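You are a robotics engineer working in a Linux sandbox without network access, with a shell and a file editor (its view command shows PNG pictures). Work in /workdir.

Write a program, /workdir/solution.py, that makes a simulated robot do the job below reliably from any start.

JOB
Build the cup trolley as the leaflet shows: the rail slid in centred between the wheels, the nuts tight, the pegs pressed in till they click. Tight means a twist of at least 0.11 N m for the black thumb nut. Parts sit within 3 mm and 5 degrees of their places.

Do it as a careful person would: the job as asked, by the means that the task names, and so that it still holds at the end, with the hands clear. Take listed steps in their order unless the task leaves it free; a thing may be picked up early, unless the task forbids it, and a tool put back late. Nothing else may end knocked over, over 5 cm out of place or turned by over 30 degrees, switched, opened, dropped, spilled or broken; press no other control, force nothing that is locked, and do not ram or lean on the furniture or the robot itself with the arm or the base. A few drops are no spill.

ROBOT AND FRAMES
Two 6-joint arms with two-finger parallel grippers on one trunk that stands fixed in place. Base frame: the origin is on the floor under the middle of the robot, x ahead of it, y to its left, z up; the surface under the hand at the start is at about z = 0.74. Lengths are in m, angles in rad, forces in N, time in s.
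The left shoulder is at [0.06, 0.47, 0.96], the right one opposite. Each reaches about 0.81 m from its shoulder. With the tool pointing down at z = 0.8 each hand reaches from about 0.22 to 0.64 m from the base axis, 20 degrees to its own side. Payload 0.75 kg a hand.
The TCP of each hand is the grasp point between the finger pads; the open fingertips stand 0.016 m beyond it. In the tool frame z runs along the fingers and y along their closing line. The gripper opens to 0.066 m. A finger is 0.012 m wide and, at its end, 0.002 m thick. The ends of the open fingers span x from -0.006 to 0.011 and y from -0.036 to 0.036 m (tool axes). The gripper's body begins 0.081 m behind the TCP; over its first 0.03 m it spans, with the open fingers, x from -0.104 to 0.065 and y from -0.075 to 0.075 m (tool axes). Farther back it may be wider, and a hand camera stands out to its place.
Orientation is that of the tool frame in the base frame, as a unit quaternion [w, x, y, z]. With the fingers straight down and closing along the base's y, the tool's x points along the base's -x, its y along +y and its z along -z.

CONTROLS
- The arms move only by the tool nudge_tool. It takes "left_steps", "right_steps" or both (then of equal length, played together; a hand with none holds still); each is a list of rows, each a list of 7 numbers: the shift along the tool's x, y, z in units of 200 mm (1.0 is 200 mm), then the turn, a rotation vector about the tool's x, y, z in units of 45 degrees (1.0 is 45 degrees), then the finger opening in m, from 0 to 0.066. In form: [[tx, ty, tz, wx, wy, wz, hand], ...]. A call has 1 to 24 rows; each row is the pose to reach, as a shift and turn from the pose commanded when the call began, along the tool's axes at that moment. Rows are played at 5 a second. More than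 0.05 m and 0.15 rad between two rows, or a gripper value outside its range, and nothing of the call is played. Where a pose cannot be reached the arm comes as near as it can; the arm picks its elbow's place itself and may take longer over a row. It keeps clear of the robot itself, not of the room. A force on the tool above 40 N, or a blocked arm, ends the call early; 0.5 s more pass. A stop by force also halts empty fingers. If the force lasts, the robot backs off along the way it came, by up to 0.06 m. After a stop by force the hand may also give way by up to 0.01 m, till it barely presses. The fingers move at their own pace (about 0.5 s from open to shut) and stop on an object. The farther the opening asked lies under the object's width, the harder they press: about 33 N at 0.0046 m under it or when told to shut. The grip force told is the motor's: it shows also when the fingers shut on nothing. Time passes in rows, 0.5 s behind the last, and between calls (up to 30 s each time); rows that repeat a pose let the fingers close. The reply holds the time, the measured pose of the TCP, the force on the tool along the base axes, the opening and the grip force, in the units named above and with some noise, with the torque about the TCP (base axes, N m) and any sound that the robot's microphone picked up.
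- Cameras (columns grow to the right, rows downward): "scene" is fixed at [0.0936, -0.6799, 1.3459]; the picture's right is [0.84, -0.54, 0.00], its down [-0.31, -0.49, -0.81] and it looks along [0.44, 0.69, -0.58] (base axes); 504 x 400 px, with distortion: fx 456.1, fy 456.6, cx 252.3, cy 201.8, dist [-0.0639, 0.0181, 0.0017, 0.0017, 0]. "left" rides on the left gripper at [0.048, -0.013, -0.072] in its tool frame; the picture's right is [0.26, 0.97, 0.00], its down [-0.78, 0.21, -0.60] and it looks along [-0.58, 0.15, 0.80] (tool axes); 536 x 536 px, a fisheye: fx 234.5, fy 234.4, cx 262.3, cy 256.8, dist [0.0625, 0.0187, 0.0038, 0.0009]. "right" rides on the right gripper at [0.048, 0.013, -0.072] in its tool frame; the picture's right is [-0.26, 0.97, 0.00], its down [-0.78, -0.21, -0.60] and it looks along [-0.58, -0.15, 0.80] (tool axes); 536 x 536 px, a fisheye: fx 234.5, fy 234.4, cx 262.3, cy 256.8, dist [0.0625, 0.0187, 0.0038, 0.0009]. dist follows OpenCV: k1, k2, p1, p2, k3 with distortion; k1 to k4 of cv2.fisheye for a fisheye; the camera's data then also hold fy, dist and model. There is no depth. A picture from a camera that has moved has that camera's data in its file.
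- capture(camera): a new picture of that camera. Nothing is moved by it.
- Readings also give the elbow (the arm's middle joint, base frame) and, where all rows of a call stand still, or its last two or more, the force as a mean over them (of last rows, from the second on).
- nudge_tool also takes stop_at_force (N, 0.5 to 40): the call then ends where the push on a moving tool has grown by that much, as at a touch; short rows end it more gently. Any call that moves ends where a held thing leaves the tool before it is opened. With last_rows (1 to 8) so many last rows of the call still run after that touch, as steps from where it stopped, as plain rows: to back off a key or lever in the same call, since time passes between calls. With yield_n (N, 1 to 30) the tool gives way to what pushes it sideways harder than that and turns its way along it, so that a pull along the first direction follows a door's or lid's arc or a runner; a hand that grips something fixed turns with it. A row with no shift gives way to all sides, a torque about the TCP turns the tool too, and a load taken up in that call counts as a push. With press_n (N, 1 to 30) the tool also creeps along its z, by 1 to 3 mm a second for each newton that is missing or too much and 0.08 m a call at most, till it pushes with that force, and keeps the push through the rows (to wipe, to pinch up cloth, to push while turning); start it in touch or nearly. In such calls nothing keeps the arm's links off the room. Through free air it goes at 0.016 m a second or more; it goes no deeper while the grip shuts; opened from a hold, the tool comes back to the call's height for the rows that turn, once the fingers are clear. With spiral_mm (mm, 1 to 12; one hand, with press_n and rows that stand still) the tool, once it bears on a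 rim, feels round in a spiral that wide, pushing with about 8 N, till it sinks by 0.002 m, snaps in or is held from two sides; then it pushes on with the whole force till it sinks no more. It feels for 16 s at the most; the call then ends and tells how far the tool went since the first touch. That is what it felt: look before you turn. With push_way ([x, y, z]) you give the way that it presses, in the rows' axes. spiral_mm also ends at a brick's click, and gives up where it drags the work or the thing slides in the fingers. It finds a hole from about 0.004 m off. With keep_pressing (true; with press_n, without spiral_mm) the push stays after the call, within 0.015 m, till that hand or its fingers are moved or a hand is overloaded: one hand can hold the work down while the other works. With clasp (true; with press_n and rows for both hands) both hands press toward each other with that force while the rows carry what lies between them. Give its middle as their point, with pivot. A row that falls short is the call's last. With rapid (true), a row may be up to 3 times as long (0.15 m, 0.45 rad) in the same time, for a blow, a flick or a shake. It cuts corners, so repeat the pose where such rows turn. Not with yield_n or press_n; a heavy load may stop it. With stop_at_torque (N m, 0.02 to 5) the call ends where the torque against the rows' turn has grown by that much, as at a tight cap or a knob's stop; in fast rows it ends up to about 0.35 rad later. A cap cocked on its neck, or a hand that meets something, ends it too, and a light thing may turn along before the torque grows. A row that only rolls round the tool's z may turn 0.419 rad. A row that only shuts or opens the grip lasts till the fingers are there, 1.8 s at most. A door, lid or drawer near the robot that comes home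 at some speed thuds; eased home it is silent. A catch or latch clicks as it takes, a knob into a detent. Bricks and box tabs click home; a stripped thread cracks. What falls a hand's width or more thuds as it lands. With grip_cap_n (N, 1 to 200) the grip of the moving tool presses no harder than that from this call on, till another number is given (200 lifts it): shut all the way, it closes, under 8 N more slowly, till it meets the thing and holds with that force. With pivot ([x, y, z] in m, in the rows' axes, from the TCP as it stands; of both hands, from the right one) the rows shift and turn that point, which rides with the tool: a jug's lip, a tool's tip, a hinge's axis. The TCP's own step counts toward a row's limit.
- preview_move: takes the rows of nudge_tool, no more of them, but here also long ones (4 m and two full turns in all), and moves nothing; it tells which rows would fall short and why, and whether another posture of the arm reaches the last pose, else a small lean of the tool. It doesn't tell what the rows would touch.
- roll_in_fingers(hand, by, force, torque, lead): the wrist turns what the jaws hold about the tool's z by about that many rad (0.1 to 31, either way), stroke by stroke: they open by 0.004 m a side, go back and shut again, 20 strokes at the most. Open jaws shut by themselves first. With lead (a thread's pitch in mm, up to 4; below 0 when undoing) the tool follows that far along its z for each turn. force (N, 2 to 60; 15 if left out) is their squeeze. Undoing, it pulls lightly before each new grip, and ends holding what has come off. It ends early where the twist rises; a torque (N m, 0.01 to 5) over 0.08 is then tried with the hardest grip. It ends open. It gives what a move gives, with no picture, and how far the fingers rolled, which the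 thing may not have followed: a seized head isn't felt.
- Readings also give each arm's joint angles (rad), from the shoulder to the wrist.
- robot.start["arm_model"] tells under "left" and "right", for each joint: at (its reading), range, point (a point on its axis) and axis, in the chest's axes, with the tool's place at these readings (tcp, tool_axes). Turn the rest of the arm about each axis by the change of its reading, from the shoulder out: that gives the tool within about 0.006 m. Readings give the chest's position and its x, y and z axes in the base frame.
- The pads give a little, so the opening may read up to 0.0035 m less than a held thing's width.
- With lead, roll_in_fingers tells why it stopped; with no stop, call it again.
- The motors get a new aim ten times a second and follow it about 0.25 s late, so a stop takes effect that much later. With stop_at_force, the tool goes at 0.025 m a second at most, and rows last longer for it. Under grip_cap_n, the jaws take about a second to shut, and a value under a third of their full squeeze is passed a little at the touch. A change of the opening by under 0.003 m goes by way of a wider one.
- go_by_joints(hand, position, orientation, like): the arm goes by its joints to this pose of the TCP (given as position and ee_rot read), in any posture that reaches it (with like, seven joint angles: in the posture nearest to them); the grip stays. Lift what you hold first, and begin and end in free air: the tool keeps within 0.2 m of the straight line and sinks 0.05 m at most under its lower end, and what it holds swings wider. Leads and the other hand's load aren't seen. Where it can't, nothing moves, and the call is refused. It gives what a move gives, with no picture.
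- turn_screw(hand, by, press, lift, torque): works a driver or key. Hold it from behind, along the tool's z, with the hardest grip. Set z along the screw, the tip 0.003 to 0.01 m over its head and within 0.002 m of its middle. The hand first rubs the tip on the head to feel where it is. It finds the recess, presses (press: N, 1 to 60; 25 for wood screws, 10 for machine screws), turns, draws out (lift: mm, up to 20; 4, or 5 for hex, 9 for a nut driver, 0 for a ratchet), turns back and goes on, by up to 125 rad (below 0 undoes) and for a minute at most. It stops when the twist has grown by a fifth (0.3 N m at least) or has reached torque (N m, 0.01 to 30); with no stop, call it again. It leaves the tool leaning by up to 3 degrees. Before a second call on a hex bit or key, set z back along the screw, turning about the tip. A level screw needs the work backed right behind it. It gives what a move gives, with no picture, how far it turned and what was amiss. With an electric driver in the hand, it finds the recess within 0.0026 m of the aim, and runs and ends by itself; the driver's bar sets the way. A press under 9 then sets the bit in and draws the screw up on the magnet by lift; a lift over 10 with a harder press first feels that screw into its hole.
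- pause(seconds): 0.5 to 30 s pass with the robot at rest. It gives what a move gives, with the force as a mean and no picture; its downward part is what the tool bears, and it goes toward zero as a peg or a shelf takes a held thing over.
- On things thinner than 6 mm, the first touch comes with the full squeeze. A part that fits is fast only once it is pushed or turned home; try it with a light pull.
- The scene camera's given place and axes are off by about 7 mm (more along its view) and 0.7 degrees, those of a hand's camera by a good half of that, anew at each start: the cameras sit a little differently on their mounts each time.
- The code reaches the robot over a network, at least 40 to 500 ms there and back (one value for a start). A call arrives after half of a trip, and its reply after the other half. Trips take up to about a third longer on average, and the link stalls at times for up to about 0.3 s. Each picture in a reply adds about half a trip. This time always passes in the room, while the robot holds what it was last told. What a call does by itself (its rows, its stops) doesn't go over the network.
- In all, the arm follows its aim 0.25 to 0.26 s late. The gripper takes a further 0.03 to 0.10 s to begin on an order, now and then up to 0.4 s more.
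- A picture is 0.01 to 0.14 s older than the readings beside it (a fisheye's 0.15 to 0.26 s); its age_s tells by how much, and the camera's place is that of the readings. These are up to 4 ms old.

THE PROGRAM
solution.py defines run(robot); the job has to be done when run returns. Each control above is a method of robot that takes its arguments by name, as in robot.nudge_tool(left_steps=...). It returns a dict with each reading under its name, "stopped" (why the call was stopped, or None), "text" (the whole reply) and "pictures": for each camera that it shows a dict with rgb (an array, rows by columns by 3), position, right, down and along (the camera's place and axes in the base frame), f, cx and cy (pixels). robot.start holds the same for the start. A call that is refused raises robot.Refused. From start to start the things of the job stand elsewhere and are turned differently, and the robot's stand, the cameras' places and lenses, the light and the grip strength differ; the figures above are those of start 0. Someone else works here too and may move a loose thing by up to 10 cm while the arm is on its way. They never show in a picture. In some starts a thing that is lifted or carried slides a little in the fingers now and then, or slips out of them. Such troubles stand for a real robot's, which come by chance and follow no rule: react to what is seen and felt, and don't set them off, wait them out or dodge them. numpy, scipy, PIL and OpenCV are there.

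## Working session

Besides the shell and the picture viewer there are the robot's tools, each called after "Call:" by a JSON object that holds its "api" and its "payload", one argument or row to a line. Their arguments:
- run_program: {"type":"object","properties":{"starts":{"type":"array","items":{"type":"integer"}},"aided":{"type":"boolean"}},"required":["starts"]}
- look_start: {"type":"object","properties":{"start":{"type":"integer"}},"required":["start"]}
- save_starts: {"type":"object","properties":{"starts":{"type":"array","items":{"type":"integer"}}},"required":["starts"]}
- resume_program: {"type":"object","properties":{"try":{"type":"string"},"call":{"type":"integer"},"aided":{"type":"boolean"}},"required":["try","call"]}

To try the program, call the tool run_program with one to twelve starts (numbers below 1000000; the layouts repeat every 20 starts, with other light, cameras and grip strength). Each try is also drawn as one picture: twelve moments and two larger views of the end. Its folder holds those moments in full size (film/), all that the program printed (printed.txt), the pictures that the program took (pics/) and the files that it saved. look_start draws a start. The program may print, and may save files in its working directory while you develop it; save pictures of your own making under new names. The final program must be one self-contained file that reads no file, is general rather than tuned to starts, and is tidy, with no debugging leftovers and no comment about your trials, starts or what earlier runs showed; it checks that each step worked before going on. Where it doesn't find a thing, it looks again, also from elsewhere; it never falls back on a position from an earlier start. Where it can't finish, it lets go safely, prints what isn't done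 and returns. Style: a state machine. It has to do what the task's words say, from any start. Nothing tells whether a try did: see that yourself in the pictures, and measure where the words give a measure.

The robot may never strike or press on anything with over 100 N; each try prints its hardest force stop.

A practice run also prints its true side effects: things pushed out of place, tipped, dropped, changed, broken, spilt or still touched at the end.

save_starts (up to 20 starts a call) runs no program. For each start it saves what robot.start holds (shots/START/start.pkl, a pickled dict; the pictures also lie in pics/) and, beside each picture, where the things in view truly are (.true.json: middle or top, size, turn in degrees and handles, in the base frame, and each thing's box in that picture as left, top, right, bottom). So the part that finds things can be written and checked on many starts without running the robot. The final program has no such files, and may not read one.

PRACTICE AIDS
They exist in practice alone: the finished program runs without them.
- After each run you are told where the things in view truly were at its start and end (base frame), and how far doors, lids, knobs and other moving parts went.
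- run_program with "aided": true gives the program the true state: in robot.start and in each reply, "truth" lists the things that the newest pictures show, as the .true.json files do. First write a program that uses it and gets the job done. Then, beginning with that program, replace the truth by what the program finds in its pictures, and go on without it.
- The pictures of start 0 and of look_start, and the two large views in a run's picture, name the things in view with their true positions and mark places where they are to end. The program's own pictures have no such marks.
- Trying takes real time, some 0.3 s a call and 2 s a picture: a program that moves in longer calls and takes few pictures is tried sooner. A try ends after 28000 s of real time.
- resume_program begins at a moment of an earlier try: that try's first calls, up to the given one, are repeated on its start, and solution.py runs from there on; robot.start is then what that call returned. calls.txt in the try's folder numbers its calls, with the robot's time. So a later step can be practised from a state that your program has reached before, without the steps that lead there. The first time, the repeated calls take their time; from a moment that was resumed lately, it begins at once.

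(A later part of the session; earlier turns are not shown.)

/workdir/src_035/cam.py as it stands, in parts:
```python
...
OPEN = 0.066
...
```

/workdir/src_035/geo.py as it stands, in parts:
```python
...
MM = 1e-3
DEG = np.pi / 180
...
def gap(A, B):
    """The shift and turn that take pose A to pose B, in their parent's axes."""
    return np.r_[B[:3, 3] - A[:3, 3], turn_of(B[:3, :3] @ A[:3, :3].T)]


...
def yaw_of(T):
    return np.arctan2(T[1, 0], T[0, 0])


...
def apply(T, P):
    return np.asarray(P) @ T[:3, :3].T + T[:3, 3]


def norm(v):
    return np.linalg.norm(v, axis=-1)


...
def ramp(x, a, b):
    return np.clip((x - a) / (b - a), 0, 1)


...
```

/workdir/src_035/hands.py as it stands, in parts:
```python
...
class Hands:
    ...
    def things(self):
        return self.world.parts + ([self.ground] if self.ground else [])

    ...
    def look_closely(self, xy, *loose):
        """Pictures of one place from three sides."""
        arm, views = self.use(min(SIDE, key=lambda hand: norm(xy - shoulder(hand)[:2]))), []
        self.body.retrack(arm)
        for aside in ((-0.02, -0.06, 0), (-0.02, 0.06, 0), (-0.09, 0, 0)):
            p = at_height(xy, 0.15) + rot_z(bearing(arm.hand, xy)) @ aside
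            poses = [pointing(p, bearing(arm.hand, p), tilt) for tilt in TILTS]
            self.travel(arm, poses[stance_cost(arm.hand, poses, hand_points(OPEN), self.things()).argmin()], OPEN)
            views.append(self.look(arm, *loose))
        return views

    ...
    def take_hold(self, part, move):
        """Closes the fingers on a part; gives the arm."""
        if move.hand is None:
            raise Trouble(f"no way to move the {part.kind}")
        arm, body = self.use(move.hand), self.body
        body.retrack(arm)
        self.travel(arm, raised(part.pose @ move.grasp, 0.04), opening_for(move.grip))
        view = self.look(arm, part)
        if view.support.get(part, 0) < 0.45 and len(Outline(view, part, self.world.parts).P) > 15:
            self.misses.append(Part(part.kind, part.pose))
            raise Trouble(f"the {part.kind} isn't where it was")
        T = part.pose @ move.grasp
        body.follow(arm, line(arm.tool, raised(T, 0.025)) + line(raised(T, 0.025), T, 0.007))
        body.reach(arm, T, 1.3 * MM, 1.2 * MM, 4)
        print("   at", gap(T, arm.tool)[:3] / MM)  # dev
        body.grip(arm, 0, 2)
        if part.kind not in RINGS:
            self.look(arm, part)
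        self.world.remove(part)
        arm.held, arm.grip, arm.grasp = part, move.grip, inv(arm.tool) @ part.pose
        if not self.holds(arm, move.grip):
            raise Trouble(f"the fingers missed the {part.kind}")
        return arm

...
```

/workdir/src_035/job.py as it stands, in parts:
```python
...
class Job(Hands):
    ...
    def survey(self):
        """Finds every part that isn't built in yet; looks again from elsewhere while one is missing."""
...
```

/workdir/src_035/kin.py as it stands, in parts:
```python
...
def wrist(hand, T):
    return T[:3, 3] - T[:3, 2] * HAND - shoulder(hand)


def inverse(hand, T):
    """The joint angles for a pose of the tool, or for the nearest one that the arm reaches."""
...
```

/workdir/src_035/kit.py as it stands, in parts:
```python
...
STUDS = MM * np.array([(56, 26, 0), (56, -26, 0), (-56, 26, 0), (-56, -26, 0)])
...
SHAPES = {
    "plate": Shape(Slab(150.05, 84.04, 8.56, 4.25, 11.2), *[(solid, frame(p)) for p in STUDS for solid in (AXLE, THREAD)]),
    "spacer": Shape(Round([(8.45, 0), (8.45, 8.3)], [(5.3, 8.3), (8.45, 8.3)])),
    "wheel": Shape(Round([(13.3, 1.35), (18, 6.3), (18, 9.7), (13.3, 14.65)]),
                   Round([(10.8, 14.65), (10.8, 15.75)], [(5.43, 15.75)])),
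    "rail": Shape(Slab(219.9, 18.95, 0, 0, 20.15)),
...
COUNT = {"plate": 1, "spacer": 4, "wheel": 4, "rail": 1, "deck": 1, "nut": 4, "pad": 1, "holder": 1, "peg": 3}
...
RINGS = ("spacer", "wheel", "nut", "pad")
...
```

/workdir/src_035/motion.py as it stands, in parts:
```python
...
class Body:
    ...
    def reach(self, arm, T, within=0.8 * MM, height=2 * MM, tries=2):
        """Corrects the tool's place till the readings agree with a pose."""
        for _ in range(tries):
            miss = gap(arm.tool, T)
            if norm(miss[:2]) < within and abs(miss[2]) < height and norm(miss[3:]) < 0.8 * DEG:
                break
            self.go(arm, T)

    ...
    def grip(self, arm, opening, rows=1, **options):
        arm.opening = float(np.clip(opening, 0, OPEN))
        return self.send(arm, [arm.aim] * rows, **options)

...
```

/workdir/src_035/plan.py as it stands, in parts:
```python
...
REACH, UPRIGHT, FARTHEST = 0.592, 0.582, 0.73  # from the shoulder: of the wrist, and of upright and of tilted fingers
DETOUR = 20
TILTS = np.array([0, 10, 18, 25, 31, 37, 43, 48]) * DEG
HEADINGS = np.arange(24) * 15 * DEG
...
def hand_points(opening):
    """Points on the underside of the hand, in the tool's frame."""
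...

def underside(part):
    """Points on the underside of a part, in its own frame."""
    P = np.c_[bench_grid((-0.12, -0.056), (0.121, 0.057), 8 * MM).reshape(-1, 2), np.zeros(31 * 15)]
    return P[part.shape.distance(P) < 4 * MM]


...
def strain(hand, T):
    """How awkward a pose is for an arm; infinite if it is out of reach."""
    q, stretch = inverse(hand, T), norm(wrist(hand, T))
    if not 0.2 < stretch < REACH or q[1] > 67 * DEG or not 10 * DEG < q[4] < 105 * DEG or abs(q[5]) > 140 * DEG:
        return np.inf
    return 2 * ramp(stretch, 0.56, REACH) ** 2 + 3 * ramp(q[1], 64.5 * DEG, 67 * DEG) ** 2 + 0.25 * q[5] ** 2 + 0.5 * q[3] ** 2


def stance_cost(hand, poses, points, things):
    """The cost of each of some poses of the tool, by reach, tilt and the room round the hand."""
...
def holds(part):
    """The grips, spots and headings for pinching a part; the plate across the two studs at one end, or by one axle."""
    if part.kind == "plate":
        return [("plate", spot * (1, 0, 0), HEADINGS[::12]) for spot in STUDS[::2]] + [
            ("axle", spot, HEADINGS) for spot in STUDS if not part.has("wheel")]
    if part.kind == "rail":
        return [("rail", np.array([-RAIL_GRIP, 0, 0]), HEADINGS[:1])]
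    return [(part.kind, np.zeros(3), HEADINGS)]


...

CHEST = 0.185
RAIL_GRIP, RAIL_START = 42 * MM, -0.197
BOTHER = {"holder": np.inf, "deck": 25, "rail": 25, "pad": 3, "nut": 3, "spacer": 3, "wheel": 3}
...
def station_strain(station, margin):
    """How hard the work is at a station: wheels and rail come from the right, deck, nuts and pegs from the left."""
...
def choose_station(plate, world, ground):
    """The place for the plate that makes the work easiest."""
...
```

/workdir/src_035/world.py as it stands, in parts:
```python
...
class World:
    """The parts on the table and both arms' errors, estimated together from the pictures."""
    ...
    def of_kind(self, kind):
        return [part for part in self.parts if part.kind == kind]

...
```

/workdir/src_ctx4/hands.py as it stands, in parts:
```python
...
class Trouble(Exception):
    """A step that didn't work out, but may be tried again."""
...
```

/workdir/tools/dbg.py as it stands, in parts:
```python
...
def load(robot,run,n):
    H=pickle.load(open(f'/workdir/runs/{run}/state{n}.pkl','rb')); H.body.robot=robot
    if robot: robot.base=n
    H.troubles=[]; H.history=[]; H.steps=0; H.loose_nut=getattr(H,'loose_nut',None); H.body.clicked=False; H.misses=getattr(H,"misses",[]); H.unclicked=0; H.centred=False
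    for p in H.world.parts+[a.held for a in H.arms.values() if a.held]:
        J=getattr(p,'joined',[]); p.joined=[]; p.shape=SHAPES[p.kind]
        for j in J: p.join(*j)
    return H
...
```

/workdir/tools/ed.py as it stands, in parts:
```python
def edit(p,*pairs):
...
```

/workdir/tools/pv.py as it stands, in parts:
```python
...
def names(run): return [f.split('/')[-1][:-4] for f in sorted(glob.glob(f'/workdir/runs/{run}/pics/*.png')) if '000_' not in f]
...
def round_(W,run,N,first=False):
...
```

```bash
cd /workdir && cat src/world.py src/det.py
```

```text
from kin import *


# ---------------------------------------------------------------- what is known of the table

SLIP = np.array([0.7 * MM] * 3 + [0.15 * DEG] * 3)
LOOSE = np.array([0.03, 0.03, 0.3])


class Part:
    """A thing of the kit, or several that are joined."""

    def __init__(self, kind, pose):
        self.kind, self.pose, self.shape = kind, pose, SHAPES[kind]
        self.joined = []
        self.radius = 0.125 if kind in ("plate", "deck", "rail") else 0.06 if kind in ("holder", "peg") else 0.03

    @property
    def xy(self):
        return self.pose[:2, 3]

    def join(self, kind, place):
        self.joined.append((kind, place))
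        self.shape = self.shape.joined(SHAPES[kind], place)

    def take_off(self, kind):
        """Takes the last joined part of a kind off again; gives its place."""
        joined, self.joined, self.shape = self.joined, [], SHAPES[self.kind]
        last = joined.pop(max(k for k, (other, _) in enumerate(joined) if other == kind))
        for other in joined:
            self.join(*other)
        return last[1]

    def has(self, kind):
        """The places of the joined parts of a kind."""
        return [place for other, place in self.joined if other == kind]

    def turn_round(self):
        """Names the other end of a long part its front."""
        half, joined = frame(R=rot_z(np.pi)), self.joined
        self.pose, self.joined, self.shape = self.pose @ half, [], SHAPES[self.kind]
        for kind, place in joined:
            self.join(kind, half @ place)

    def state(self):
        return np.r_[self.xy, yaw_of(self.pose)]

    def distance(self, P):
        return self.shape.distance(apply(inv(self.pose), P))

    def covers(self, mark, view):
        """Whether a mark of a view lies on this part."""
        eye, spot = apply(inv(self.pose), [view.pose[:3, 3], mark.pose()[:3, 3] + mark.P[0, 2] * UP])
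        return self.shape.hides((eye + (spot - eye) * eye[2] / (eye[2] - spot[2]))[None], eye, -3 * MM)[0]


class Outline:
    """The edge points of a part that a view shows."""

    def __init__(self, view, part, others=(), spacing=2.5):
        self.view, self.part = view, part
        eye = view.pose[:3, 3]
        step = spacing * norm(part.pose[:3, 3] - eye) / view.focal[0]
        P, T = part.shape.contour(apply(inv(part.pose), eye), step)
        W = apply(part.pose, P)
        keep = view.shows(view.pixels(W))
        for other in others:
            if other is not part and keep.any() and self.may_hide(other, W[keep], eye):
                back = inv(other.pose)
                keep[keep] = ~other.shape.hides(apply(back, W[keep]), apply(back, eye), -0.5 * MM)
        self.P, self.T = P[keep], T[keep]

    @staticmethod
    def may_hide(other, W, eye):
        return norm(np.cross(unit(W - eye), other.pose[:3, 3] - eye)).min() < other.radius + 0.01

    def project(self):
        return self.view.project(inv(self.view.pose) @ self.part.pose, self.P, self.T)

    def measure(self, reach):
        """World points, their normals in the picture, the edges' offsets from them, and weights."""
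        px, normal = self.project()
        offset, strength = self.view.edge_offsets(px, normal, reach)
        w = 4 * ramp(strength, 1.5, 9) / (1 + (3 * offset / reach) ** 2) ** 2 * min(1, np.sqrt(30 / len(px)))
        return apply(self.part.pose, self.P), normal, offset, w

    def search(self, shift, turn):
        """The part's pose, within a level shift and turn, that puts most points on edges; before it, its score."""
        view, pose, best = self.view, self.part.pose, (-1, None)
        side = np.linspace(-shift, shift, 21)
        shifts = np.stack(np.meshgrid(side, side, [0]), -1).reshape(-1, 1, 3)
        every = slice(None, None, 1 + len(self.P) // 120)
        for a in np.linspace(-turn, turn, 1 + 2 * int(turn / DEG)):
            seen = inv(view.pose) @ pose @ frame(R=rot_z(a))
            normal = view.project(seen, self.P[every], self.T[every])[1]
            px = view.lens(apply(seen, self.P[every]) + shifts @ view.pose[:3, :3])
            score = np.mean(np.sqrt(np.minimum(view.contrast(px, normal), 10)) * view.shows(px), 1)
            if score.max() > best[0]:
                best = (score.max(), nudged(pose, np.r_[shifts[score.argmax(), 0], 0, 0, a]))
        return best

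    def support(self):
        """The share of the points that lie on an edge."""
        return float(np.mean(self.view.on_edges(*self.project()))) if len(self.P) >= 8 else 0.0


def fit_alone(views, part, others, pivot, spread, reaches):
    """Fits one part's whole pose to views; spread tells, in a frame on the part, how far it may have moved."""
    axes = block_diag(pivot[:3, :3], pivot[:3, :3])
    known = axes @ np.diag(np.asarray(spread, float) ** -2) @ axes.T
    start, fixed = pivot, inv(pivot) @ part.pose
    for reach in reaches:
        H, b = known, -known @ gap(start, pivot)
        for outline in [Outline(view, part, others) for view in views]:
            if len(outline.P) >= 8:
                W, normal, offset, w = outline.measure(reach)
                g = outline.view.pull(W, normal)
                J = np.c_[g, np.cross(W - pivot[:3, 3], g)]
                H, b = H + J.T @ (w[:, None] * J), b + J.T @ (w * offset)
        pivot = nudged(pivot, np.linalg.solve(H, b))
        part.pose = pivot @ fixed
    return np.mean([Outline(view, part, others).support() for view in views])


def find_rail_end(view, face):
    """How far along the rail its end face lies from a pose; before it, how much that place stands out in a view."""
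    (P, T), seen = rail_profile(), inv(view.pose) @ face
    px, normal = view.project(seen, P, T)
    along, across = (view.lens(apply(seen, P + 1e-4 * way)) - px for way in (np.eye(3)[0], T))
    weights = norm(across) * np.abs(np.sum(normal * unit(along), 1))
    shifts = MM * np.stack(np.meshgrid(np.arange(-30, 30, 0.2), np.linspace(-1.5, 1.5, 7), [0]), -1).reshape(-1, 1, 3)
    px = view.lens(apply(seen, P + shifts))
    scores = (np.log1p(view.contrast(px, normal)) * view.shows(px)) @ weights / weights.sum()
    return scores.max() - np.median(scores), shifts[scores.argmax(), 0, 0]


class Mark:
    """Where a view's colours showed a part."""

    def __init__(self, view, kind, score, pose):
        self.view, self.kind, self.score, self.part = view, kind, score, None
        size, height, turns = LOOKS[kind]
        self.P = MM * np.array([(x * size[0] / 3, 0, height) for x in ((-1, 1) if turns else (0,))])
        self.rays = unit(apply(inv(view.pose) @ pose, self.P))

    def pose(self):
        """The part's place by the view's present pose."""
        eye, D = self.view.pose[:3, 3], self.rays @ self.view.pose[:3, :3].T
        W = eye + D * ((TABLE + self.P[0, 2] - eye[2]) / D[:, 2:])
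        return on_table(*W.mean(0)[:2], np.arctan2(*(W[-1] - W[0])[1::-1]))

    def measure(self, reach):
        W, px = apply(self.part.pose, self.P), self.view.lens(self.rays)
        miss = min((px[::way] - self.view.pixels(W) for way in (1, -1)), key=np.linalg.norm)
        w = (0.1 if len(W) > 1 else 1.0) / (1 + (norm(miss) / reach) ** 2)
        return np.repeat(W, 2, 0), np.tile(np.eye(2), (len(W), 1)), miss.ravel(), np.repeat(w, 2)


class World:
    """The parts on the table and both arms' errors, estimated together from the pictures."""

    def __init__(self):
        self.arms = {hand: Calibration(hand) for hand in SIDE}
        self.parts = []
        self.cov = block_diag(*[arm.prior() for arm in self.arms.values()])
        self.mean, self.fitted = self.state(), None

    def state(self):
        return np.concatenate([arm.errors for arm in self.arms.values()] + [part.state() for part in self.parts])

    def slot(self, part):
        return 16 + 3 * self.parts.index(part) + np.arange(3)

    def of_kind(self, kind):
        return [part for part in self.parts if part.kind == kind]

    def add(self, part, spread=LOOSE):
        """Puts a part on the map at its present pose, or anew if it is there already."""
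        if part in self.parts:
            self.remove(part)
        self.parts.append(part)
        self.mean, self.cov = np.r_[self.mean, part.state()], block_diag(self.cov, np.diag(np.square(spread)))
        return part

    def remove(self, part):
        keep = np.delete(np.arange(len(self.mean)), self.slot(part))
        self.mean, self.cov = self.mean[keep], self.cov[np.ix_(keep, keep)]
        self.parts.remove(part)

    def locate(self, view):
        arm = self.arms[view.hand]
        view.tool = arm.tool(view.q, view.slip)
        view.pose = view.tool @ arm.mount

    def solve(self, views, clues, reaches):
        """Fits arms, parts and the views' own small errors to marks or outlines."""
        n, known = len(self.mean), np.linalg.inv(self.cov)
        prior = block_diag(known, *[np.diag(SLIP ** -2)] * len(views))
        joints = [jacobian(v.hand, v.q) @ self.arms[v.hand].effects(v.q) for v in views]
        for reach in reaches:
            drift = self.state() - self.mean
            drift[18::3] = wrapped(drift[18::3])
            H, b = prior.copy(), -prior @ np.concatenate([drift] + [view.slip for view in views])
            for clue in clues:
                view, part, k = clue.view, clue.part, views.index(clue.view)
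                W, normal, offset, w = clue.measure(reach)
                g = view.pull(W, normal)
                by_tool = -np.c_[g, np.cross(W - view.tool[:3, 3], g)]
                J = np.c_[by_tool @ joints[k], g[:, :2], np.cross(W - part.pose[:3, 3], g)[:, 2], by_tool]
                at = np.r_[8 * list(SIDE).index(view.hand) + np.arange(8), self.slot(part), n + 6 * k + np.arange(6)]
                H[np.ix_(at, at)] += J.T @ (w[:, None] * J)
                b[at] += J.T @ (w * offset)
            x = np.linalg.solve(H, b)
            for arm, step in zip(self.arms.values(), x[:16].reshape(2, 8)):
                arm.errors = arm.errors + step
            for part, step in zip(self.parts, x[16:n].reshape(-1, 3)):
                part.pose = nudged(part.pose, np.r_[step[:2], 0, 0, 0, step[2]])
            for view, step in zip(views, x[n:].reshape(-1, 6)):
                view.slip = view.slip + step
                self.locate(view)
            self.fitted = H

    def commit(self):
        """Takes the last fit as what is known from now on."""
        n = len(self.mean)
        wander = np.r_[np.full(16, 0.01 * DEG), np.tile([0.05 * MM, 0.05 * MM, 0.03 * DEG], len(self.parts))]
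        self.mean, self.cov = self.state(), np.linalg.inv(self.fitted)[:n, :n] + np.diag(wander ** 2)

    def outlines(self, view, held=()):
        """The outlines of all parts that a view shows well enough."""
        eye = view.pose[:3, 3]
        near = [part for part in self.parts if norm(part.pose[:3, 3] - eye) < 0.45]
        found = [Outline(view, part, self.parts + list(held)) for part in near]
        return [outline for outline in found if len(outline.P) >= 8]
from cam import *


# ---------------------------------------------------------------- finding parts by colour

BENCH = np.array([(0.16, -0.60), (0.80, 0.52)])
CELL = 2 * MM
LOOKS = {  # outline in mm, height of its widest face in mm, turns to try
    "nut": ((19.5, 19.5), 13, 0), "spacer": ((17, 17), 9, 0), "wheel": ((36, 36), 9, 0), "pad": ((56, 56), 16, 0),
    "deck": ((150, 102), 9, 24), "plate": ((150, 84), 9, 24), "rail": ((220, 20), 16, 48), "holder": ((100, 38), 13, 24)}


def bench_grid(low=BENCH[0], high=BENCH[1], cell=CELL):
    return np.dstack(np.meshgrid(*[np.arange(a, b, cell) for a, b in zip(low, high)], indexing="ij"))


def at_height(xy, z):
    return np.concatenate([xy, np.full(xy.shape[:-1] + (1,), TABLE + z)], -1)


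def colours(view):
    """Per pixel: lightness, warmth and yellowness, each measured from the bare table's."""
    L = np.log(cv2.GaussianBlur(view.rgb, (0, 0), 0.7) + 12)
    F = np.dstack([L[..., 1], L[..., 0] - L[..., 2], L[..., 1] - (L[..., 0] + L[..., 2]) / 2])
    px = view.pixels(at_height(bench_grid((0.28, -0.36), (0.62, 0.34), 8 * MM), 0))
    table = view.sample(F, px[view.shows(px)])
    base = np.median(table, 0)
    for _ in range(3):
        like = np.all(np.abs(table - base) < (0.8, 0.06, 0.025), 1)
        base = np.median(table[like], 0) if like.sum() > 20 else base
    small, clear = F[2::4, 2::4], view.clear[2::4, 2::4] > 0
    bare = (clear & np.all(np.abs(small - base) < (0.45, 0.05, 0.02), -1)).astype(np.float32)
    local = (cv2.GaussianBlur(small * bare[..., None], (0, 0), 9) + 0.01 * base) / (
        cv2.GaussianBlur(bare, (0, 0), 9)[..., None] + 0.01)
    return F - cv2.resize(local.astype(np.float32), F.shape[1::-1])


def classes(colour):
    """How much colours look like each of the materials on the table."""
    light, warm, yellow = np.moveaxis(colour, -1, 0)
    return dict(
        table=ramp(np.abs(warm + 0.005), 0.085, 0.045) * ramp(light, -1.2, -0.8),
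        tape=ramp(yellow, 0.04, 0.1),
        grey=ramp(warm, -0.04, -0.09) * ramp(warm, -0.55, -0.4),
        dark=ramp(light, -0.22, -0.48) * ramp(warm, -0.02, -0.08) * ramp(warm, -0.55, -0.4),
        dim=ramp(light, 0.1, -0.3),
        light=ramp(light, -0.15, 0.1),
        blue=ramp(warm, -0.3, -0.5),
        wood=ramp(warm, 0.1, 0.25) * ramp(yellow, 0.12, 0.07) * ramp(yellow, -0.1, -0.04),
        yellow=ramp(warm, 0.2, 0.35) * ramp(yellow, 0.06, 0.12))


def band(size, yaw, inner, outer, cell):
    """A kernel over what lies between two margins round an outline (mm)."""
    step = cell / MM
    n = int(((max(size) if yaw is None else np.hypot(*size)) / 2 + outer) / step) + 1
    g = np.dstack(np.meshgrid(*[np.arange(-n, n + 1) * step] * 2, indexing="ij"))
    d = norm(g) - size[0] / 2 if yaw is None else np.max(np.abs(g @ rot_z(yaw)[:2, :2]) - np.array(size) / 2, -1)
    k = ramp(d, inner - step / 2, inner + step / 2) * ramp(d, outer + step / 2, outer - step / 2)
    return (k / k.sum()).astype(np.float32)


class Plan:
    """A view's colours laid out as maps of level planes over the table."""

    def __init__(self, view, low=BENCH[0], high=BENCH[1]):
        self.view, self.xy, self.levels = view, bench_grid(low, high), {}

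    def level(self, mm):
        if mm not in self.levels:
            view = self.view
            C = apply(inv(view.pose), at_height(self.xy, mm * MM)).astype(np.float32)
            px = view.lens(C)
            sharp = np.sum(C * C, -1) < 0.8 * (view.pose[2, 3] - TABLE)
            self.levels[mm] = dict(classes(view.sample(view.colours, px)), seen=1.0 * (view.shows(px) & sharp))
        return self.levels[mm]

    def tests(self, kind):
        """What a kind of part shows within and round its outline: (map, inner margin, outer margin)."""
        low, top = self.level(0), self.level(LOOKS[kind][1])
        bare = np.max([np.maximum(m["table"], m["tape"]) for m in (low, top)], 0)
        if kind == "nut":
            return [(top["dark"], -6, -2), (bare, 2.5, 7)]
        if kind == "spacer":
            return [(top["grey"] * (1 - 0.8 * top["dark"]), -3, -1), (bare, 3, 7)]
        if kind == "wheel":
            return [(top["grey"], -12, -4), (top["light"], -6, -2), (bare, 3, 7)]
        if kind == "pad":
            return [(top["wood"], -99, -2), (1 - top["wood"] * low["wood"], 2, 8), (bare, 3, 8)]
        if kind == "deck":
            return [(top["blue"], -99, -2), (top["blue"], -10, -2), (1 - top["blue"] * low["blue"], 2, 8)]
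        if kind == "plate":
            body = np.maximum(top["grey"] * (0.6 + 0.4 * top["dim"]), top["dark"])
            return [(body, -99, -2), (body, -8, -2), (bare, 3, 9)]
        if kind == "rail":
            return [(top["grey"] * (1 - 0.6 * top["dark"]), -99, -2), (bare, 2, 9)]
        return [(np.maximum(top["wood"], 0.9 * top["yellow"]), -99, -2), (bare, 3, 9)]

    def find(self, kind, least):
        """Places where a kind of part shows, as (score, pose), the best first."""
        size, height, turns = LOOKS[kind]
        skip = 2 if turns else 1

        def thinned(image):
            return cv2.blur(image.astype(np.float32), (2 * skip - 1,) * 2)[::skip, ::skip]

        seen = self.level(height)["seen"]
        tests = [(thinned(values * seen), inner, outer) for values, inner, outer in self.tests(kind)]
        seen, xy = thinned(seen), self.xy[::skip, ::skip]
        yaws = np.arange(turns) * np.pi / turns if turns else [None]
        scores = np.ones((len(yaws),) + seen.shape, np.float32)
        for score, yaw in zip(scores, yaws):
            for values, inner, outer in tests:
                k = band(size, yaw, inner, outer, CELL * skip)
                mean, part = (cv2.filter2D(m, -1, k, borderType=cv2.BORDER_CONSTANT) for m in (values, seen))
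                score *= mean / np.maximum(part, 0.7)
                if score.max() < 0.8 * least:
                    break
        score, found = scores.max(0), []
        while score.max() > least and len(found) < 12:
            at = np.unravel_index(score.argmax(), score.shape)
            away = norm(xy - xy[at])
            w = np.maximum(score - 0.85 * score[at], 0) * (away < 6 * MM * skip)
            x, y = np.tensordot(w, xy, 2) / w.sum()
            found.append((float(score[at]), on_table(x, y, yaws[scores[:, at[0], at[1]].argmax()] or 0.0)))
            score[away < 0.9 * max(size) * MM] = 0
        return found
```

```bash
cd /workdir && grep -B6 -A3 "left the tool" runs/024_start25/log.txt runs/020_start9/printed.txt runs/034_start123/log.txt | cut -c1-170 | head -70; grep -h -i -E "slid|slip|trouble|someone|moved" runs/03[3-5]_*/printed.txt | sort | uniq -c | sort -rn | head -20; ls runs/035_start141; cat runs/035_start141/printed.txt | head -40
```

```text
runs/024_start25/log.txt-== 381 deck t 798
runs/024_start25/log.txt-  T plate[312,-13,28]y-35t0 spacer[343,-65,16]y137t0 wheel[251,-2,29]y-52t0 spacer[373,-23,16]y30t0 wheel[343,-66,29]y-97t0 spacer[281,40,16]y131
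runs/024_start25/log.txt- take deck [535.4 236.2] left cost 0.3 tilt 0 head 41
runs/024_start25/log.txt- L385 l deck 0.81 [-0.6 -0.5  0.2]
runs/024_start25/log.txt- L388 l deck 0.77 [-0.4  0.3  0. ]
runs/024_start25/log.txt- L390 l held 0.79 [ 0.1  0.2 -0.1  0.1  0.   0.2] w39.1 T plate[312,-13,28]y-35t0 rail[312,-13,28]y-35t0 deck[532,236,49]y-106t1
runs/024_start25/log.txt:STOPPED 392 stopped in row 13 (left hand): the held thing left the tool; the commanded pose is now the measured one
runs/024_start25/log.txt-deck: the arm was stopped on its way
runs/024_start25/log.txt-== 392 recover t 830
runs/024_start25/log.txt-  T plate[313,-13,28]y-34t0 spacer[346,-65,16]y137t0 wheel[252,-4,29]y-51t0 spacer[374,-22,16]y31t0 wheel[346,-66,29]y-98t0 spacer[281,40,16]y132
--
runs/020_start9/printed.txt- -0.01/-1 -0.03/4 -0.01/2 -0.06/2 -0.01/8 -0.03/6 -0.02/6 w18.3
runs/020_start9/printed.txt- L207 l plate 0.80 [-0.5  0.1  0.1]
runs/020_start9/printed.txt-5 sup 0.75 h 51.00 off [-0.6 -0.6 -1.9] plate[376,26,28]y-111t0 nut[372,88,57]y-18t0
runs/020_start9/printed.txt- -0.07/9 -0.02/2 -0.02/1 -0.10/6 -0.03/6 -0.15/10 -0.28/15 w18.8
runs/020_start9/printed.txt- L220 l plate 0.82 [ 0.   0.2 -0.2]
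runs/020_start9/printed.txt-6 sup 0.87 h 50.50 off [-0.2  0.3 -2. ] plate[376,27,28]y-111t0 nut[372,88,57]y49t0
runs/020_start9/printed.txt:STOPPED 124 stopped in row 4 (left hand): the held thing left the tool; the commanded pose is now the measured one
runs/020_start9/printed.txt- -0.02/-2 0.04/6 -0.04/1 -0.03/5 -0.00/3 -0.11/11 -0.01/3 w0.0
runs/020_start9/printed.txt- L232 l plate 0.37 [  4.1  10.  -12.2]
runs/020_start9/printed.txt-7 sup 0.00 h 57.75 off [18.7 11.   5.3] plate[384,42,29]y-123t1 nut[392,103,57]y29t1
--
runs/034_start123/log.txt-  T plate[310,51,28]y-68t0 spacer[354,9,16]y128t0 wheel[355,9,29]y-149t0 spacer[306,-10,16]y4t0 wheel[306,-10,29]y-23t0 spacer[313,113,16]y152t0
runs/034_start123/log.txt- take deck [525.5 270.5] left cost 0.0 tilt 0 head 7
runs/034_start123/log.txt- L246 l deck 0.89 [-1.1 -1.5  0.1]
runs/034_start123/log.txt-   at [-0.5  0.1  0. ]
runs/034_start123/log.txt- L249 l deck 0.81 [-0.   0.4  0. ]
runs/034_start123/log.txt- L251 l held 0.84 [-0.  -0.   0.1 -0.1  0.   0. ] w38.9 T plate[310,51,28]y-68t0 rail[310,51,28]y-68t0 deck[517,273,59]y164t0
runs/034_start123/log.txt:STOPPED 252 stopped in row 20 (left hand): the held thing left the tool; the commanded pose is now the measured one
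runs/034_start123/log.txt-deck: the deck slipped out of the fingers
runs/034_start123/log.txt-== 252 recover t 532
runs/034_start123/log.txt-  T plate[310,51,28]y-68t0 spacer[354,9,16]y128t0 wheel[354,9,29]y-148t0 wheel[306,-10,29]y-23t0 spacer[313,113,16]y152t0 wheel[265,94,29]y-59t0
--
runs/034_start123/log.txt- L277 r deck 0.85 [0.7 1.2 4.7]
runs/034_start123/log.txt- take deck [ 501.3 -199.2] right cost 0.7 tilt 10 head 24
runs/034_start123/log.txt- L280 r deck 0.84 [-0.2 -0.3 -0. ]
runs/034_start123/log.txt-   at [0.5 1.  0.1]
runs/034_start123/log.txt- L283 r deck 0.85 [ 0.5 -1.1  0.1]
runs/034_start123/log.txt- L285 r held 0.85 [ 0.   0.  -0.  -0.  -0.1 -0. ] w38.9 T plate[308,50,28]y-71t0 rail[308,49,28]y-71t0 deck[498,-197,60]y117t0
runs/034_start123/log.txt:STOPPED 286 stopped in row 9 (right hand): the held thing left the tool; the commanded pose is now the measured one
runs/034_start123/log.txt-deck: the deck slipped out of the fingers
runs/034_start123/log.txt-== 286 recover t 625
runs/034_start123/log.txt-  T plate[308,50,28]y-71t0 spacer[351,6,16]y125t0 wheel[351,6,29]y-151t0 spacer[302,-11,16]y2t0 wheel[302,-11,29]y-25t0 spacer[314,111,16]y150t0
      1 wheels: the wheel slipped out of the fingers
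calls.txt
film
film.png
pics
printed.txt
solution.py
clear: the nut isn't where it was
wheels: the wheel slipped out of the fingers
the trolley is built
```

```bash
cd /workdir && export PYTHONPATH=$PYTHONPATH:/workdir/tools OMP_NUM_THREADS=1 OPENBLAS_NUM_THREADS=1 && ls maps; cat tools/mock.py | head -150; cat tools/st4.py | head -40
```

```text
0.pkl
1.pkl
10.pkl
11.pkl
12.pkl
13.pkl
14.pkl
15.pkl
16.pkl
17.pkl
18.pkl
19.pkl
2.pkl
chest.pkl
rails0.pkl
rails1.pkl
rails2.pkl
rails3.pkl
"""kinematic mock: perfect perception, random disturbances; flushes out planning dead ends. usage: mock.py seed0 seed1"""
import sys; sys.path.insert(0,'/workdir/src')
import pickle, time, io, collections, json, contextlib
import job as J, hands as Hm, motion as M
from job import *
np.set_printoptions(linewidth=200,suppress=True,precision=1)
pic=json.load(open('/workdir/start0/pics/000_left.json')); pic['rgb']=np.zeros((536,536,3),np.uint8)
class FBody(Body):
    def __init__(s,H):
        s.H=H; s.world=H.world; s.clicked=False; s.arms={}
        for h in SIDE:
            a=Arm.__new__(Arm); a.hand=h; a.calibration=H.world.arms[h]; a.q=a.calibration.reading(lookout(h,0.28,0.42,0.98)); a.aim=a.q.copy()
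            a.exact=True; a.opening=a.width=OPEN; a.held=a.grip=a.grasp=None; a.twist=0; s.arms[h]=a
    def retrack(s,arm): pass
    def follow(s,arm,poses,rest=2,free=True,**o):
        H=s.H; w=max(arm.opening,arm.width) if not arm.held else arm.width
        if not arm.held and arm.opening>0: arm.width=arm.opening
        pts=hand_points(w); worst={}; short=0; sat=0
        for T in poses:
            arm.q=np.clip(arm.calibration.reading(T),*LIMITS); A=arm.tool; short=max(short,norm(gap(A,T)[:3]))
            if arm.held and arm.held.kind=='deck' and A[2,3]>TABLE+0.045: sat=max(sat,norm(A[:2,3]-shoulder(arm.hand)[:2]))
            for name,P in (('hand',apply(A,pts)),('held',apply(A@arm.grasp,underside(arm.held)) if arm.held else None)):
                if P is None: continue
                for t in H.things():
                    if isinstance(t,Part) and (norm(t.xy-A[:2,3])>0.3 or name=='held' and (t is H.plate or t.kind=='holder' and arm.held.kind=='peg')): continue
                    d=t.distance(P).min(); k=(name,getattr(t,'kind','ground'))
                    if d<worst.get(k,9): worst[k]=d
                worst[(name,'table')]=min(worst.get((name,'table'),9),P[:,2].min()-TABLE+(name=='held')*0.002)
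        arm.aim=arm.q.copy()
        fn=[f.function for f in __import__('inspect').stack(0)[1:5]]
        for k,d in worst.items():
            if d<-0.5*MM and not (k==('hand','plate') and H.state in('nuts','tighten','centre_rail')and d>-3*MM): H.note(f'HIT {k} {d/MM:.0f} {arm.hand} {fn}')
        if short>3*MM: H.note(f'SHORT {short/MM:.0f} {arm.hand} {fn}')
        if sat>0.605: H.note(f'HEAVY {sat:.3f}')
        return True
    def press(s,arm,poses,forces):
        s.follow(arm,poses[:-1]+[raised(poses[-1],-1.5*MM)]); s.clicked=True; return True
    def roll(s,arm,angle,**o): arm.q[5]=arm.aim[5]=angle; arm.twist=1
    def grip(s,arm,opening,rows=1): arm.opening=opening; arm.width=opening or (GRIPS[s.H.next_grip][0]-1)*MM
class V(View): pass
class Mock(Job):
    def __init__(s,seed):
        s.rng=rng=np.random.default_rng(seed); W,G=pickle.load(open(f'/workdir/maps/{seed%20}.pkl','rb')); s.G=G
        if not W.of_kind('holder'):
            h=W.add(Part('holder',on_table(0.292,0.175,100*DEG)))
            for x in PEG_ROW: W.add(Part('peg',h.pose@frame((x,0,0))))
        for p in W.parts: p.shape=SHAPES[p.kind]; p.joined=[]
        for a in W.arms.values(): a.errors=rng.multivariate_normal(np.zeros(8),a.prior())*0.7; a.slip=np.zeros(6)
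        s.world=W; s.body=FBody(s); s.arms=s.body.arms; s.ground=None; s.lost=None; s.misses=[]
        s.state,s.steps='survey',0; s.plate=s.station=s.way=None; s.history=[]; s.troubles=[]; s.loose_nut=None; s.turned=0; s.unclicked=0; s.centred=False
        s.notes=[]; s.takes=0; s.moved=set(rng.integers(1,22,2)); s.next_grip='nut'; s.log=[]
    def note(s,t):
        t=f'{s.state}: {t}'
        if t not in s.notes: s.notes.append(t)
    def look_round(s,aside):
        for hand,order in (('right',1),('left',-1)):
            arm=s.use(hand)
            for place in LOOKOUTS[::order]: s.travel(arm,lookout(hand,*np.add(place,aside)),OPEN)
        return []
    def look(s,arm,*loose):
        v=V(pic); v.hand=arm.hand; v.support=collections.defaultdict(float,{p:0.9 for p in loose}); v.pose=arm.tool@arm.calibration.mount; v.mask_hand(arm.calibration.mount,arm.width)
        if arm.held: arm.held.pose=arm.tool@arm.grasp
        return v
    def take_hold(s,part,move):
        s.takes+=1; s.next_grip=move.grip
        if s.takes in s.moved and move.hand and not part.joined:
            group=[part] if part.kind!='peg' else s.world.of_kind('holder')+s.world.of_kind('peg'); p=group[0]; others=[o for o in s.world.parts if o not in group]
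            for _ in range(60):
                d=np.r_[rot_z(s.rng.uniform(0,7))[:2,0]*s.rng.uniform(0.04,0.1),0,0,0,0]; T=nudged(p.pose,d); P=apply(T,underside(p))
                if min(o.distance(P).min() for o in others)>0.012 and s.G.cells(s.G.inside,P[:,:2]).min()>0.01 and P[:,0].min()>0.24:
                    for g in group: g.pose=nudged(g.pose,d)
                    s.log.append(f'moved {p.kind} {p.xy*1e3}'); raise Trouble('MOVED')
        arm=super().take_hold(part,move); T=arm.tool
        s.log.append(f'take {part.kind} {part.xy*1e3} {arm.hand[0]} {move.grip} c{move.cost:.0f} t{np.arccos(min(1,-T[2,2]))/DEG:.0f}'); return arm
    def jolt(s,xy,yaw): s.plate.pose=nudged(s.plate.pose,np.r_[s.rng.normal(0,xy*MM,2),0,0,0,s.rng.normal(0,yaw*DEG)])
    def slide(s,plate,move,way): super().slide(plate,move,way); s.jolt(2,12 if move.grip=='axle' else 3); s.log.append(f'slid {plate.xy*1e3} {yaw_of(plate.pose)/DEG:.0f} st {s.station[:2,3]*1e3} {yaw_of(s.station)/DEG:.0f}')
    def build_in(s,kind,seat): super().build_in(kind,seat); s.jolt(0.7,0.8)
    def find_on(s,view,kind,seat,most): return 0.9,np.zeros(3)
    def right_way_round(s,view,seat): return seat@frame(R=rot_z(np.pi*s.rng.integers(2)))
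    def rail_offset(s,view): return s.plate.has('rail')[0][0,3]
    def centre_rail(s): s.next_grip='rail'; return super().centre_rail()
    def tighten(s):
        s.next_grip='nut'; r=super().tighten(); s.jolt(0.7,2); return r
    def lean_of(s,*a): return 0
def one(seed):
    H=Mock(seed); J.survey=lambda world,views,wanted,trolley,misses:H.G; t=time.process_time(); out=io.StringIO()
    with contextlib.redirect_stdout(out):
        while H.state!='done':
            n=len(out.getvalue()); st=H.state; H.step()
            for l in out.getvalue()[n:].splitlines():
                if l.startswith(st+':') or l.startswith(('not done','Traceback','  File')): H.log.append(l); 'MOVED' in l or H.notes.append(l)
    print(seed,'OK' if 'trolley is built' in out.getvalue() else 'FAIL',f'takes {H.takes} steps {H.steps} cpu {time.process_time()-t:.0f}',flush=True)
    for n in H.notes[:14]: print('    ',n,flush=True)
    open(f'/workdir/mock/{seed}.txt','w').write('\n'.join(H.log)+'\n'); return H
if __name__=='__main__':
    for seed in range(int(sys.argv[1]),int(sys.argv[2])): one(seed)
from st3 import *
rng=np.random.default_rng(int(sys.argv[1])); ims=[]
for i in range(12):
    s=rng.choice([10,13,13,10,1,4,6,8,15,17]); W,G=pickle.load(open(f'/workdir/maps/{s}.pkl','rb')); h=W.of_kind('holder')[0]
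    for p in W.of_kind('peg'): W.remove(p)
    while True:
        h.pose=on_table(rng.uniform(0.29,0.39),G.tape[0]-rng.uniform(0.15,0.26),rng.uniform(70,122)*DEG); P=apply(h.pose,underside(h))
        if all(p.distance(P).min()>0.02 for p in W.parts if p.kind in ('plate','rail','deck')): break
    for p in W.parts[:]:
        if p is not h and p.distance(P).min()<0.02: W.remove(p)
    for x in PEG_ROW: W.add(Part('peg',h.pose@frame((x,0,0))))
    st,way,txt=solve(W,G); print(s,h.xy*1e3,txt,flush=True); ims.append(draw(W,G,st,way,f'{s} {txt}'))
cv2.imwrite(f'/workdir/v/b{sys.argv[1]}.png',np.vstack([np.hstack(ims[i:i+4]) for i in range(0,12,4)]))
```

```bash
cd /workdir && export PYTHONPATH=$PYTHONPATH:/workdir/tools OMP_NUM_THREADS=1 OPENBLAS_NUM_THREADS=1 && ls maps/*.pkl | wc -l; ls maps; cat > /tmp/e1.py <<'EOF'
from ed import edit
edit('src/plan.py',
('''DETOUR = 20
''','''CHEST, CHEST_TOP = 0.185, 0.825  # front and top of the beam that carries the arms
DETOUR = 20
'''),
('''def underside(part):''','''OPEN_HAND = hand_points(OPEN)


def underside(part):'''),
('''    """How awkward a pose is for an arm; infinite if it is out of reach."""
    q, stretch = inverse(hand, T), norm(wrist(hand, T))
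    if not 0.2 < stretch < REACH or q[1] > 67 * DEG or not 10 * DEG < q[4] < 105 * DEG or abs(q[5]) > 140 * DEG:
        return np.inf
    return 2 * ramp(stretch, 0.56, REACH) ** 2 + 3 * ramp(q[1], 64.5 * DEG, 67 * DEG) ** 2 + 0.25 * q[5] ** 2 + 0.5 * q[3] ** 2
''','''    """How awkward a pose is for an arm; infinite if it is out of reach, or too near the robot's chest."""
    q, stretch = inverse(hand, T), norm(wrist(hand, T))
    if not 0.2 < stretch < REACH or q[1] > 67 * DEG or not 10 * DEG < q[4] < 105 * DEG or abs(q[5]) > 140 * DEG:
        return np.inf
    P = apply(T, OPEN_HAND)
    room = P[P[:, 2] < CHEST_TOP, 0].min(initial=np.inf) - CHEST
    return (2 * ramp(stretch, 0.56, REACH) ** 2 + 3 * ramp(q[1], 64.5 * DEG, 67 * DEG) ** 2 + 0.25 * q[5] ** 2 + 0.5 * q[3] ** 2
            + (8 * ramp(room, 12 * MM, -5 * MM) ** 2 if room > -5 * MM else np.inf))
'''),
('''CHEST = 0.185
RAIL_GRIP''','''RAIL_GRIP'''))
edit('src/hands.py',
('''stance_cost(arm.hand, poses, hand_points(OPEN), self.things())''','''stance_cost(arm.hand, poses, OPEN_HAND, self.things())'''),
('''        body.grip(arm, 0, 2)
        if part.kind not in RINGS:''','''        if norm(gap(T, arm.tool)[:3]) > 7 * MM:
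            raise Trouble(f"the hand doesn't get to the {part.kind}")
        body.grip(arm, 0, 2)
        if part.kind not in RINGS:'''))
EOF
python3 /tmp/e1.py; grep -h "^   at " runs/03[34]_*/log.txt | tr -d '[]' | awk '{d=sqrt($2*$2+$3*$3+$4*$4); print d}' | sort -n | tail -12
cat > /tmp/s1.py <<'EOF'
import sys; sys.path.insert(0,'/workdir/'+sys.argv[1])
import pickle,os
from job import *
np.set_printoptions(linewidth=200,suppress=True,precision=1)
for s in range(20):
    if not os.path.exists(f'/workdir/maps/{s}.pkl'): continue
    W,G=pickle.load(open(f'/workdir/maps/{s}.pkl','rb'))
    for p in W.parts: p.shape=SHAPES[p.kind]; p.joined=[]
    st=choose_station(W.of_kind('plate')[0],W,G)
    print(s,st[:2,3]*1e3,round(yaw_of(st)/DEG),'studx',round(apply(st,STUDS)[:,0].min()*1e3),'strain %.1f'%station_strain(st,8*MM),flush=True)
EOF
python3 /tmp/s1.py src_035 > /tmp/a.txt & python3 /tmp/s1.py src > /tmp/b.txt; wait; paste /tmp/a.txt /tmp/b.txt
```

```text
18
0.pkl
1.pkl
10.pkl
11.pkl
12.pkl
13.pkl
14.pkl
15.pkl
16.pkl
17.pkl
18.pkl
19.pkl
2.pkl
chest.pkl
rails0.pkl
rails1.pkl
rails2.pkl
rails3.pkl
1.67631
1.75214
1.92094
1.96469
2.18403
2.29129
2.80535
3.17962
3.42053
4.04969
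5.27162
5.88218
0 [340.  50.] 90 studx 314 strain 6.9	0 [340.  50.] 90 studx 314 strain 6.9
1 [330.  40.] 90 studx 304 strain 5.3	1 [330.  40.] 90 studx 304 strain 5.3
2 [340. -20.] 100 studx 305 strain 12.6	2 [340. -20.] 100 studx 305 strain 12.6
10 [320. -40.] 150 studx 259 strain 12.1	10 [320. -40.] 150 studx 259 strain 12.1
11 [330.  40.] 90 studx 304 strain 5.3	11 [330.  40.] 90 studx 304 strain 5.3
12 [300.  20.] 120 studx 249 strain 3.3	12 [300.  20.] 120 studx 249 strain 3.3
13 [410. 100.] 110 studx 366 strain 26.1	13 [410. 100.] 110 studx 366 strain 26.1
14 [400. -10.] 110 studx 356 strain 17.6	14 [400. -10.] 110 studx 356 strain 17.6
15 [370.  20.] 80 studx 335 strain 11.2	15 [370.  20.] 80 studx 335 strain 11.2
16 [330.  50.] 130 studx 274 strain 6.1	16 [330.  50.] 130 studx 274 strain 6.1
17 [330. -90.] 110 studx 286 strain 18.7	17 [330. -90.] 110 studx 286 strain 18.7
18 [300.  20.] 80 studx 265 strain 3.6	18 [300.  20.] 80 studx 265 strain 3.6
19 [320.  30.] 140 studx 260 strain 4.7	19 [320.  30.] 140 studx 260 strain 4.7
```

```bash
cd /workdir && export PYTHONPATH=$PYTHONPATH:/workdir/tools OMP_NUM_THREADS=1 OPENBLAS_NUM_THREADS=1 && cat tools/pv.py; for f in runs/03[34]_*/log.txt; do grep -n -B2 -A3 "^   at " $f | awk -v f=$f '{a[NR]=$0} /   at /{s=$0; gsub(/[\[\]]/," ",s); n=split(s,t," "); d=sqrt(t[n]^2+t[n-1]^2+t[n-2]^2); if(d>3.3) print f, a[NR-2], "|", $0}'; done | cut -c1-200; df -h /workdir | tail -1
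```

```text
"""views from a try's pics folder"""
from dbg import *
import glob,json
def pic(run,name):
    j=json.load(open(f'/workdir/runs/{run}/pics/{name}.json')); j['rgb']=cv2.imread(f'/workdir/runs/{run}/pics/{name}.png')[...,::-1]; return j
def names(run): return [f.split('/')[-1][:-4] for f in sorted(glob.glob(f'/workdir/runs/{run}/pics/*.png')) if '000_' not in f]
def pview(W,run,name,opening=OPEN):
    v=View(pic(run,name)); v.hand=name.split('_')[1]; v.slip=np.zeros(6); v.opening=opening; v.q=inverse(v.hand,v.pose@inv(nominal_mount(v.hand)))
    v.mask_hand(W.arms[v.hand].mount,opening); W.locate(v); return v
def round_(W,run,N,first=False):
    views=[]
    for hand,order in (('right',1),('left',-1)):
        seen=[pview(W,run,n) for n in N if hand in n]
        if first: W.arms[hand].mount=fit_mount(seen,nominal_mount(hand))
        views+=seen[::-order]
    for view in views:
        view.mask_hand(W.arms[view.hand].mount,OPEN); W.locate(view); view.colours,plan=colours(view),Plan(view)
        view.marks=[Mark(view,kind,*f) for kind in LOOKS for f in plan.find(kind,LIKELY)]
    return views
def show(W,kinds=None): print([(p.kind,(p.xy*1e3).round().astype(int).tolist(),round(float(getattr(p,'worth',0)),2)) for p in W.parts if not kinds or p.kind in kinds])
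runs/034_start128/log.txt 238- take nut [557.9 -10.7] right cost 6.3 tilt 31 head -7 | 240:   at [-1.7 -1.6 -2.5]
runs/034_start135/log.txt 42- L70 l nut 0.96 [-0.6 -0.2  0.1] | 44:   at [ 1.2 -2.   5.4]
runs/034_start139/log.txt 39- take spacer [236.8  27. ] left cost 2.6 tilt 0 head -5 | 41:   at [-0.3  1.3  5.1]
runs/034_start139/log.txt 51- take spacer [349.2 -97.4] left cost 5.3 tilt 18 head -5 | 53:   at [-0.8  3.  -2.6]
/dev/vda        252G   13G   69G  16% /
```

```bash
cd /workdir && export PYTHONPATH=$PYTHONPATH:/workdir/tools OMP_NUM_THREADS=1 OPENBLAS_NUM_THREADS=1 && sed -n 36,46p runs/034_start135/log.txt | cut -c1-150; cat > /tmp/m1.py <<'EOF'
from pv import *
for run in sys.argv[1:]:
    s=int(run.split('start')[1])%20
    W=World(); N=names(run)[:10]; views=round_(W,run,N,True); G=survey(W,views,COUNT,[],[])
    print(run,s,len(W.parts),flush=True); pickle.dump((W,G),open(f'/workdir/maps/{s}.pkl','wb'))
EOF
ls runs | grep -E "03[345]" | tr '\n' ' '; (python3 /tmp/m1.py 034_start123 035_start144 035_start145 034_start126 | grep start) & python3 /tmp/m1.py 035_start147 034_start128 035_start149 | grep start; wait
```

```text
== 67 set_plate t 188
  T plate[589,-73,28]y99t0
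== 67 clear t 188
  T plate[589,-73,28]y99t0
 take nut [504.6   2.7] left cost 4.2 tilt 18 head 1
   lost track [  0.7  23.3 -43.4  -3.   21.6   1.1]
 L70 l nut 0.96 [-0.6 -0.2  0.1]
   lost track [  0.4 -17.4  41.2   4.1 -19.5   0.8]
   at [ 1.2 -2.   5.4]
 L82 l nut 0.97 [ 1.6 -2.1 -0. ]
== 82 set_plate t 225
033_start100 033_start101 033_start102 033_start105 033_start106 033_start107 033_start110 033_start111 033_start112 033_start116 034_start123 034_start124 034_start126 034_start128 034_start129 034_start133 034_start134 034_start135 034_start137 034_start138 034_start139 035_start140 035_start141 035_start142 035_start144 035_start145 035_start147 035_start149 035_start150 035_start152 035_start156 035_start147 7 20Traceback (most recent call last):
  File "/tmp/m1.py", line 4, in <module>
    W=World(); N=names(run)[:10]; views=round_(W,run,N,True); G=survey(W,views,COUNT,[],[])
                                        ~~~~~~^^^^^^^^^^^^^^
  File "/workdir/tools/pv.py", line 14, in round_
    if first: W.arms[hand].mount=fit_mount(seen,nominal_mount(hand))
                                 ~~~~~~~~~^^^^^^^^^^^^^^^^^^^^^^^^^^
  File "/workdir/src/cam.py", line 153, in fit_mount
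    scores, starts = np.concatenate([contrasts(some) for some in np.array_split(shifts, 30)]), [np.zeros(6)]
                                     ~~~~~~~~~^^^^^^
  File "/workdir/src/cam.py", line 148, in contrasts
    px, normal = views[0].lens(apply(inv(nominal), P) - shifts[:, None]), project(np.zeros(6))[1]
                 ~~~~~^^^
IndexError: list index out of range
Traceback (most recent call last):
  File "/tmp/m1.py", line 4, in <module>
    W=World(); N=names(run)[:10]; views=round_(W,run,N,True); G=survey(W,views,COUNT,[],[])
                                        ~~~~~~^^^^^^^^^^^^^^
  File "/workdir/tools/pv.py", line 14, in round_
    if first: W.arms[hand].mount=fit_mount(seen,nominal_mount(hand))
                                 ~~~~~~~~~^^^^^^^^^^^^^^^^^^^^^^^^^^
  File "/workdir/src/cam.py", line 153, in fit_mount
    scores, starts = np.concatenate([contrasts(some) for some in np.array_split(shifts, 30)]), [np.zeros(6)]
                                     ~~~~~~~~~^^^^^^
  File "/workdir/src/cam.py", line 148, in contrasts
    px, normal = views[0].lens(apply(inv(nominal), P) - shifts[:, None]), project(np.zeros(6))[1]
                 ~~~~~^^^
IndexError: list index out of range
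```

```bash
cd /workdir && export PYTHONPATH=$PYTHONPATH:/workdir/tools OMP_NUM_THREADS=1 OPENBLAS_NUM_THREADS=1 && ls runs/034_start123/pics | head -8; ls runs/034_start123/pics | wc -l; ls runs/034_start123 | head; for r in runs/0[23]*; do n=$(ls $r/pics 2>/dev/null | wc -l); echo -n "$(basename $r):$n "; done; grep -c "lost track" runs/03[34]_*/log.txt
```

```text
0
calls.txt
film.png
log.txt
looks.pkl
o_106.png
o_108.png
o_116.png
o_118.png
o_123.png
o_131.png
020_start9:0 021_start9:0 022_start9:0 023_start9:0 024_start20:0 024_start21:0 024_start22:0 024_start23:0 024_start24:0 024_start25:0 025_start26:0 025_start27:0 025_start28:0 025_start29:0 025_start40:0 025_start41:0 025_start43:0 025_start44:0 026_start42:0 026_start45:0 026_start46:0 026_start47:0 027_start30:0 027_start31:0 027_start32:0 027_start33:0 027_start34:0 027_start35:0 027_start36:0 027_start37:0 028_start30:0 029_start30:0 030_start53:0 030_start54:0 030_start57:0 030_start58:0 030_start59:0 030_start60:0 030_start62:0 031_start63:0 031_start64:0 031_start68:0 031_start69:0 031_start73:0 031_start74:0 031_start75:0 031_start77:0 031_start78:0 031_start79:0 032_start88:0 032_start93:0 033_start100:0 033_start101:0 033_start102:0 033_start105:0 033_start106:0 033_start107:0 033_start110:0 033_start111:0 033_start112:0 033_start116:0 034_start123:0 034_start124:0 034_start126:0 034_start128:0 034_start129:0 034_start133:0 034_start134:0 034_start135:0 034_start137:0 034_start138:0 034_start139:0 035_start140:234 035_start141:274 035_start142:242 035_start144:252 035_start145:280 035_start147:248 035_start149:242 035_start150:242 035_start152:242 035_start156:228 036_start145:6 037_start145:6 runs/033_start100/log.txt:0
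runs/033_start101/log.txt:0
runs/033_start102/log.txt:0
runs/033_start105/log.txt:0
runs/033_start106/log.txt:0
runs/033_start107/log.txt:0
runs/033_start110/log.txt:0
runs/033_start111/log.txt:0
runs/033_start112/log.txt:0
runs/033_start116/log.txt:0
runs/034_start123/log.txt:1
runs/034_start124/log.txt:0
runs/034_start126/log.txt:0
runs/034_start128/log.txt:0
runs/034_start129/log.txt:0
runs/034_start133/log.txt:0
runs/034_start134/log.txt:0
runs/034_start135/log.txt:2
runs/034_start137/log.txt:0
runs/034_start138/log.txt:0
runs/034_start139/log.txt:0ls: cannot access 'runs/034_start123/pics': No such file or directory
ls: cannot access 'runs/034_start123/pics': No such file or directory
```

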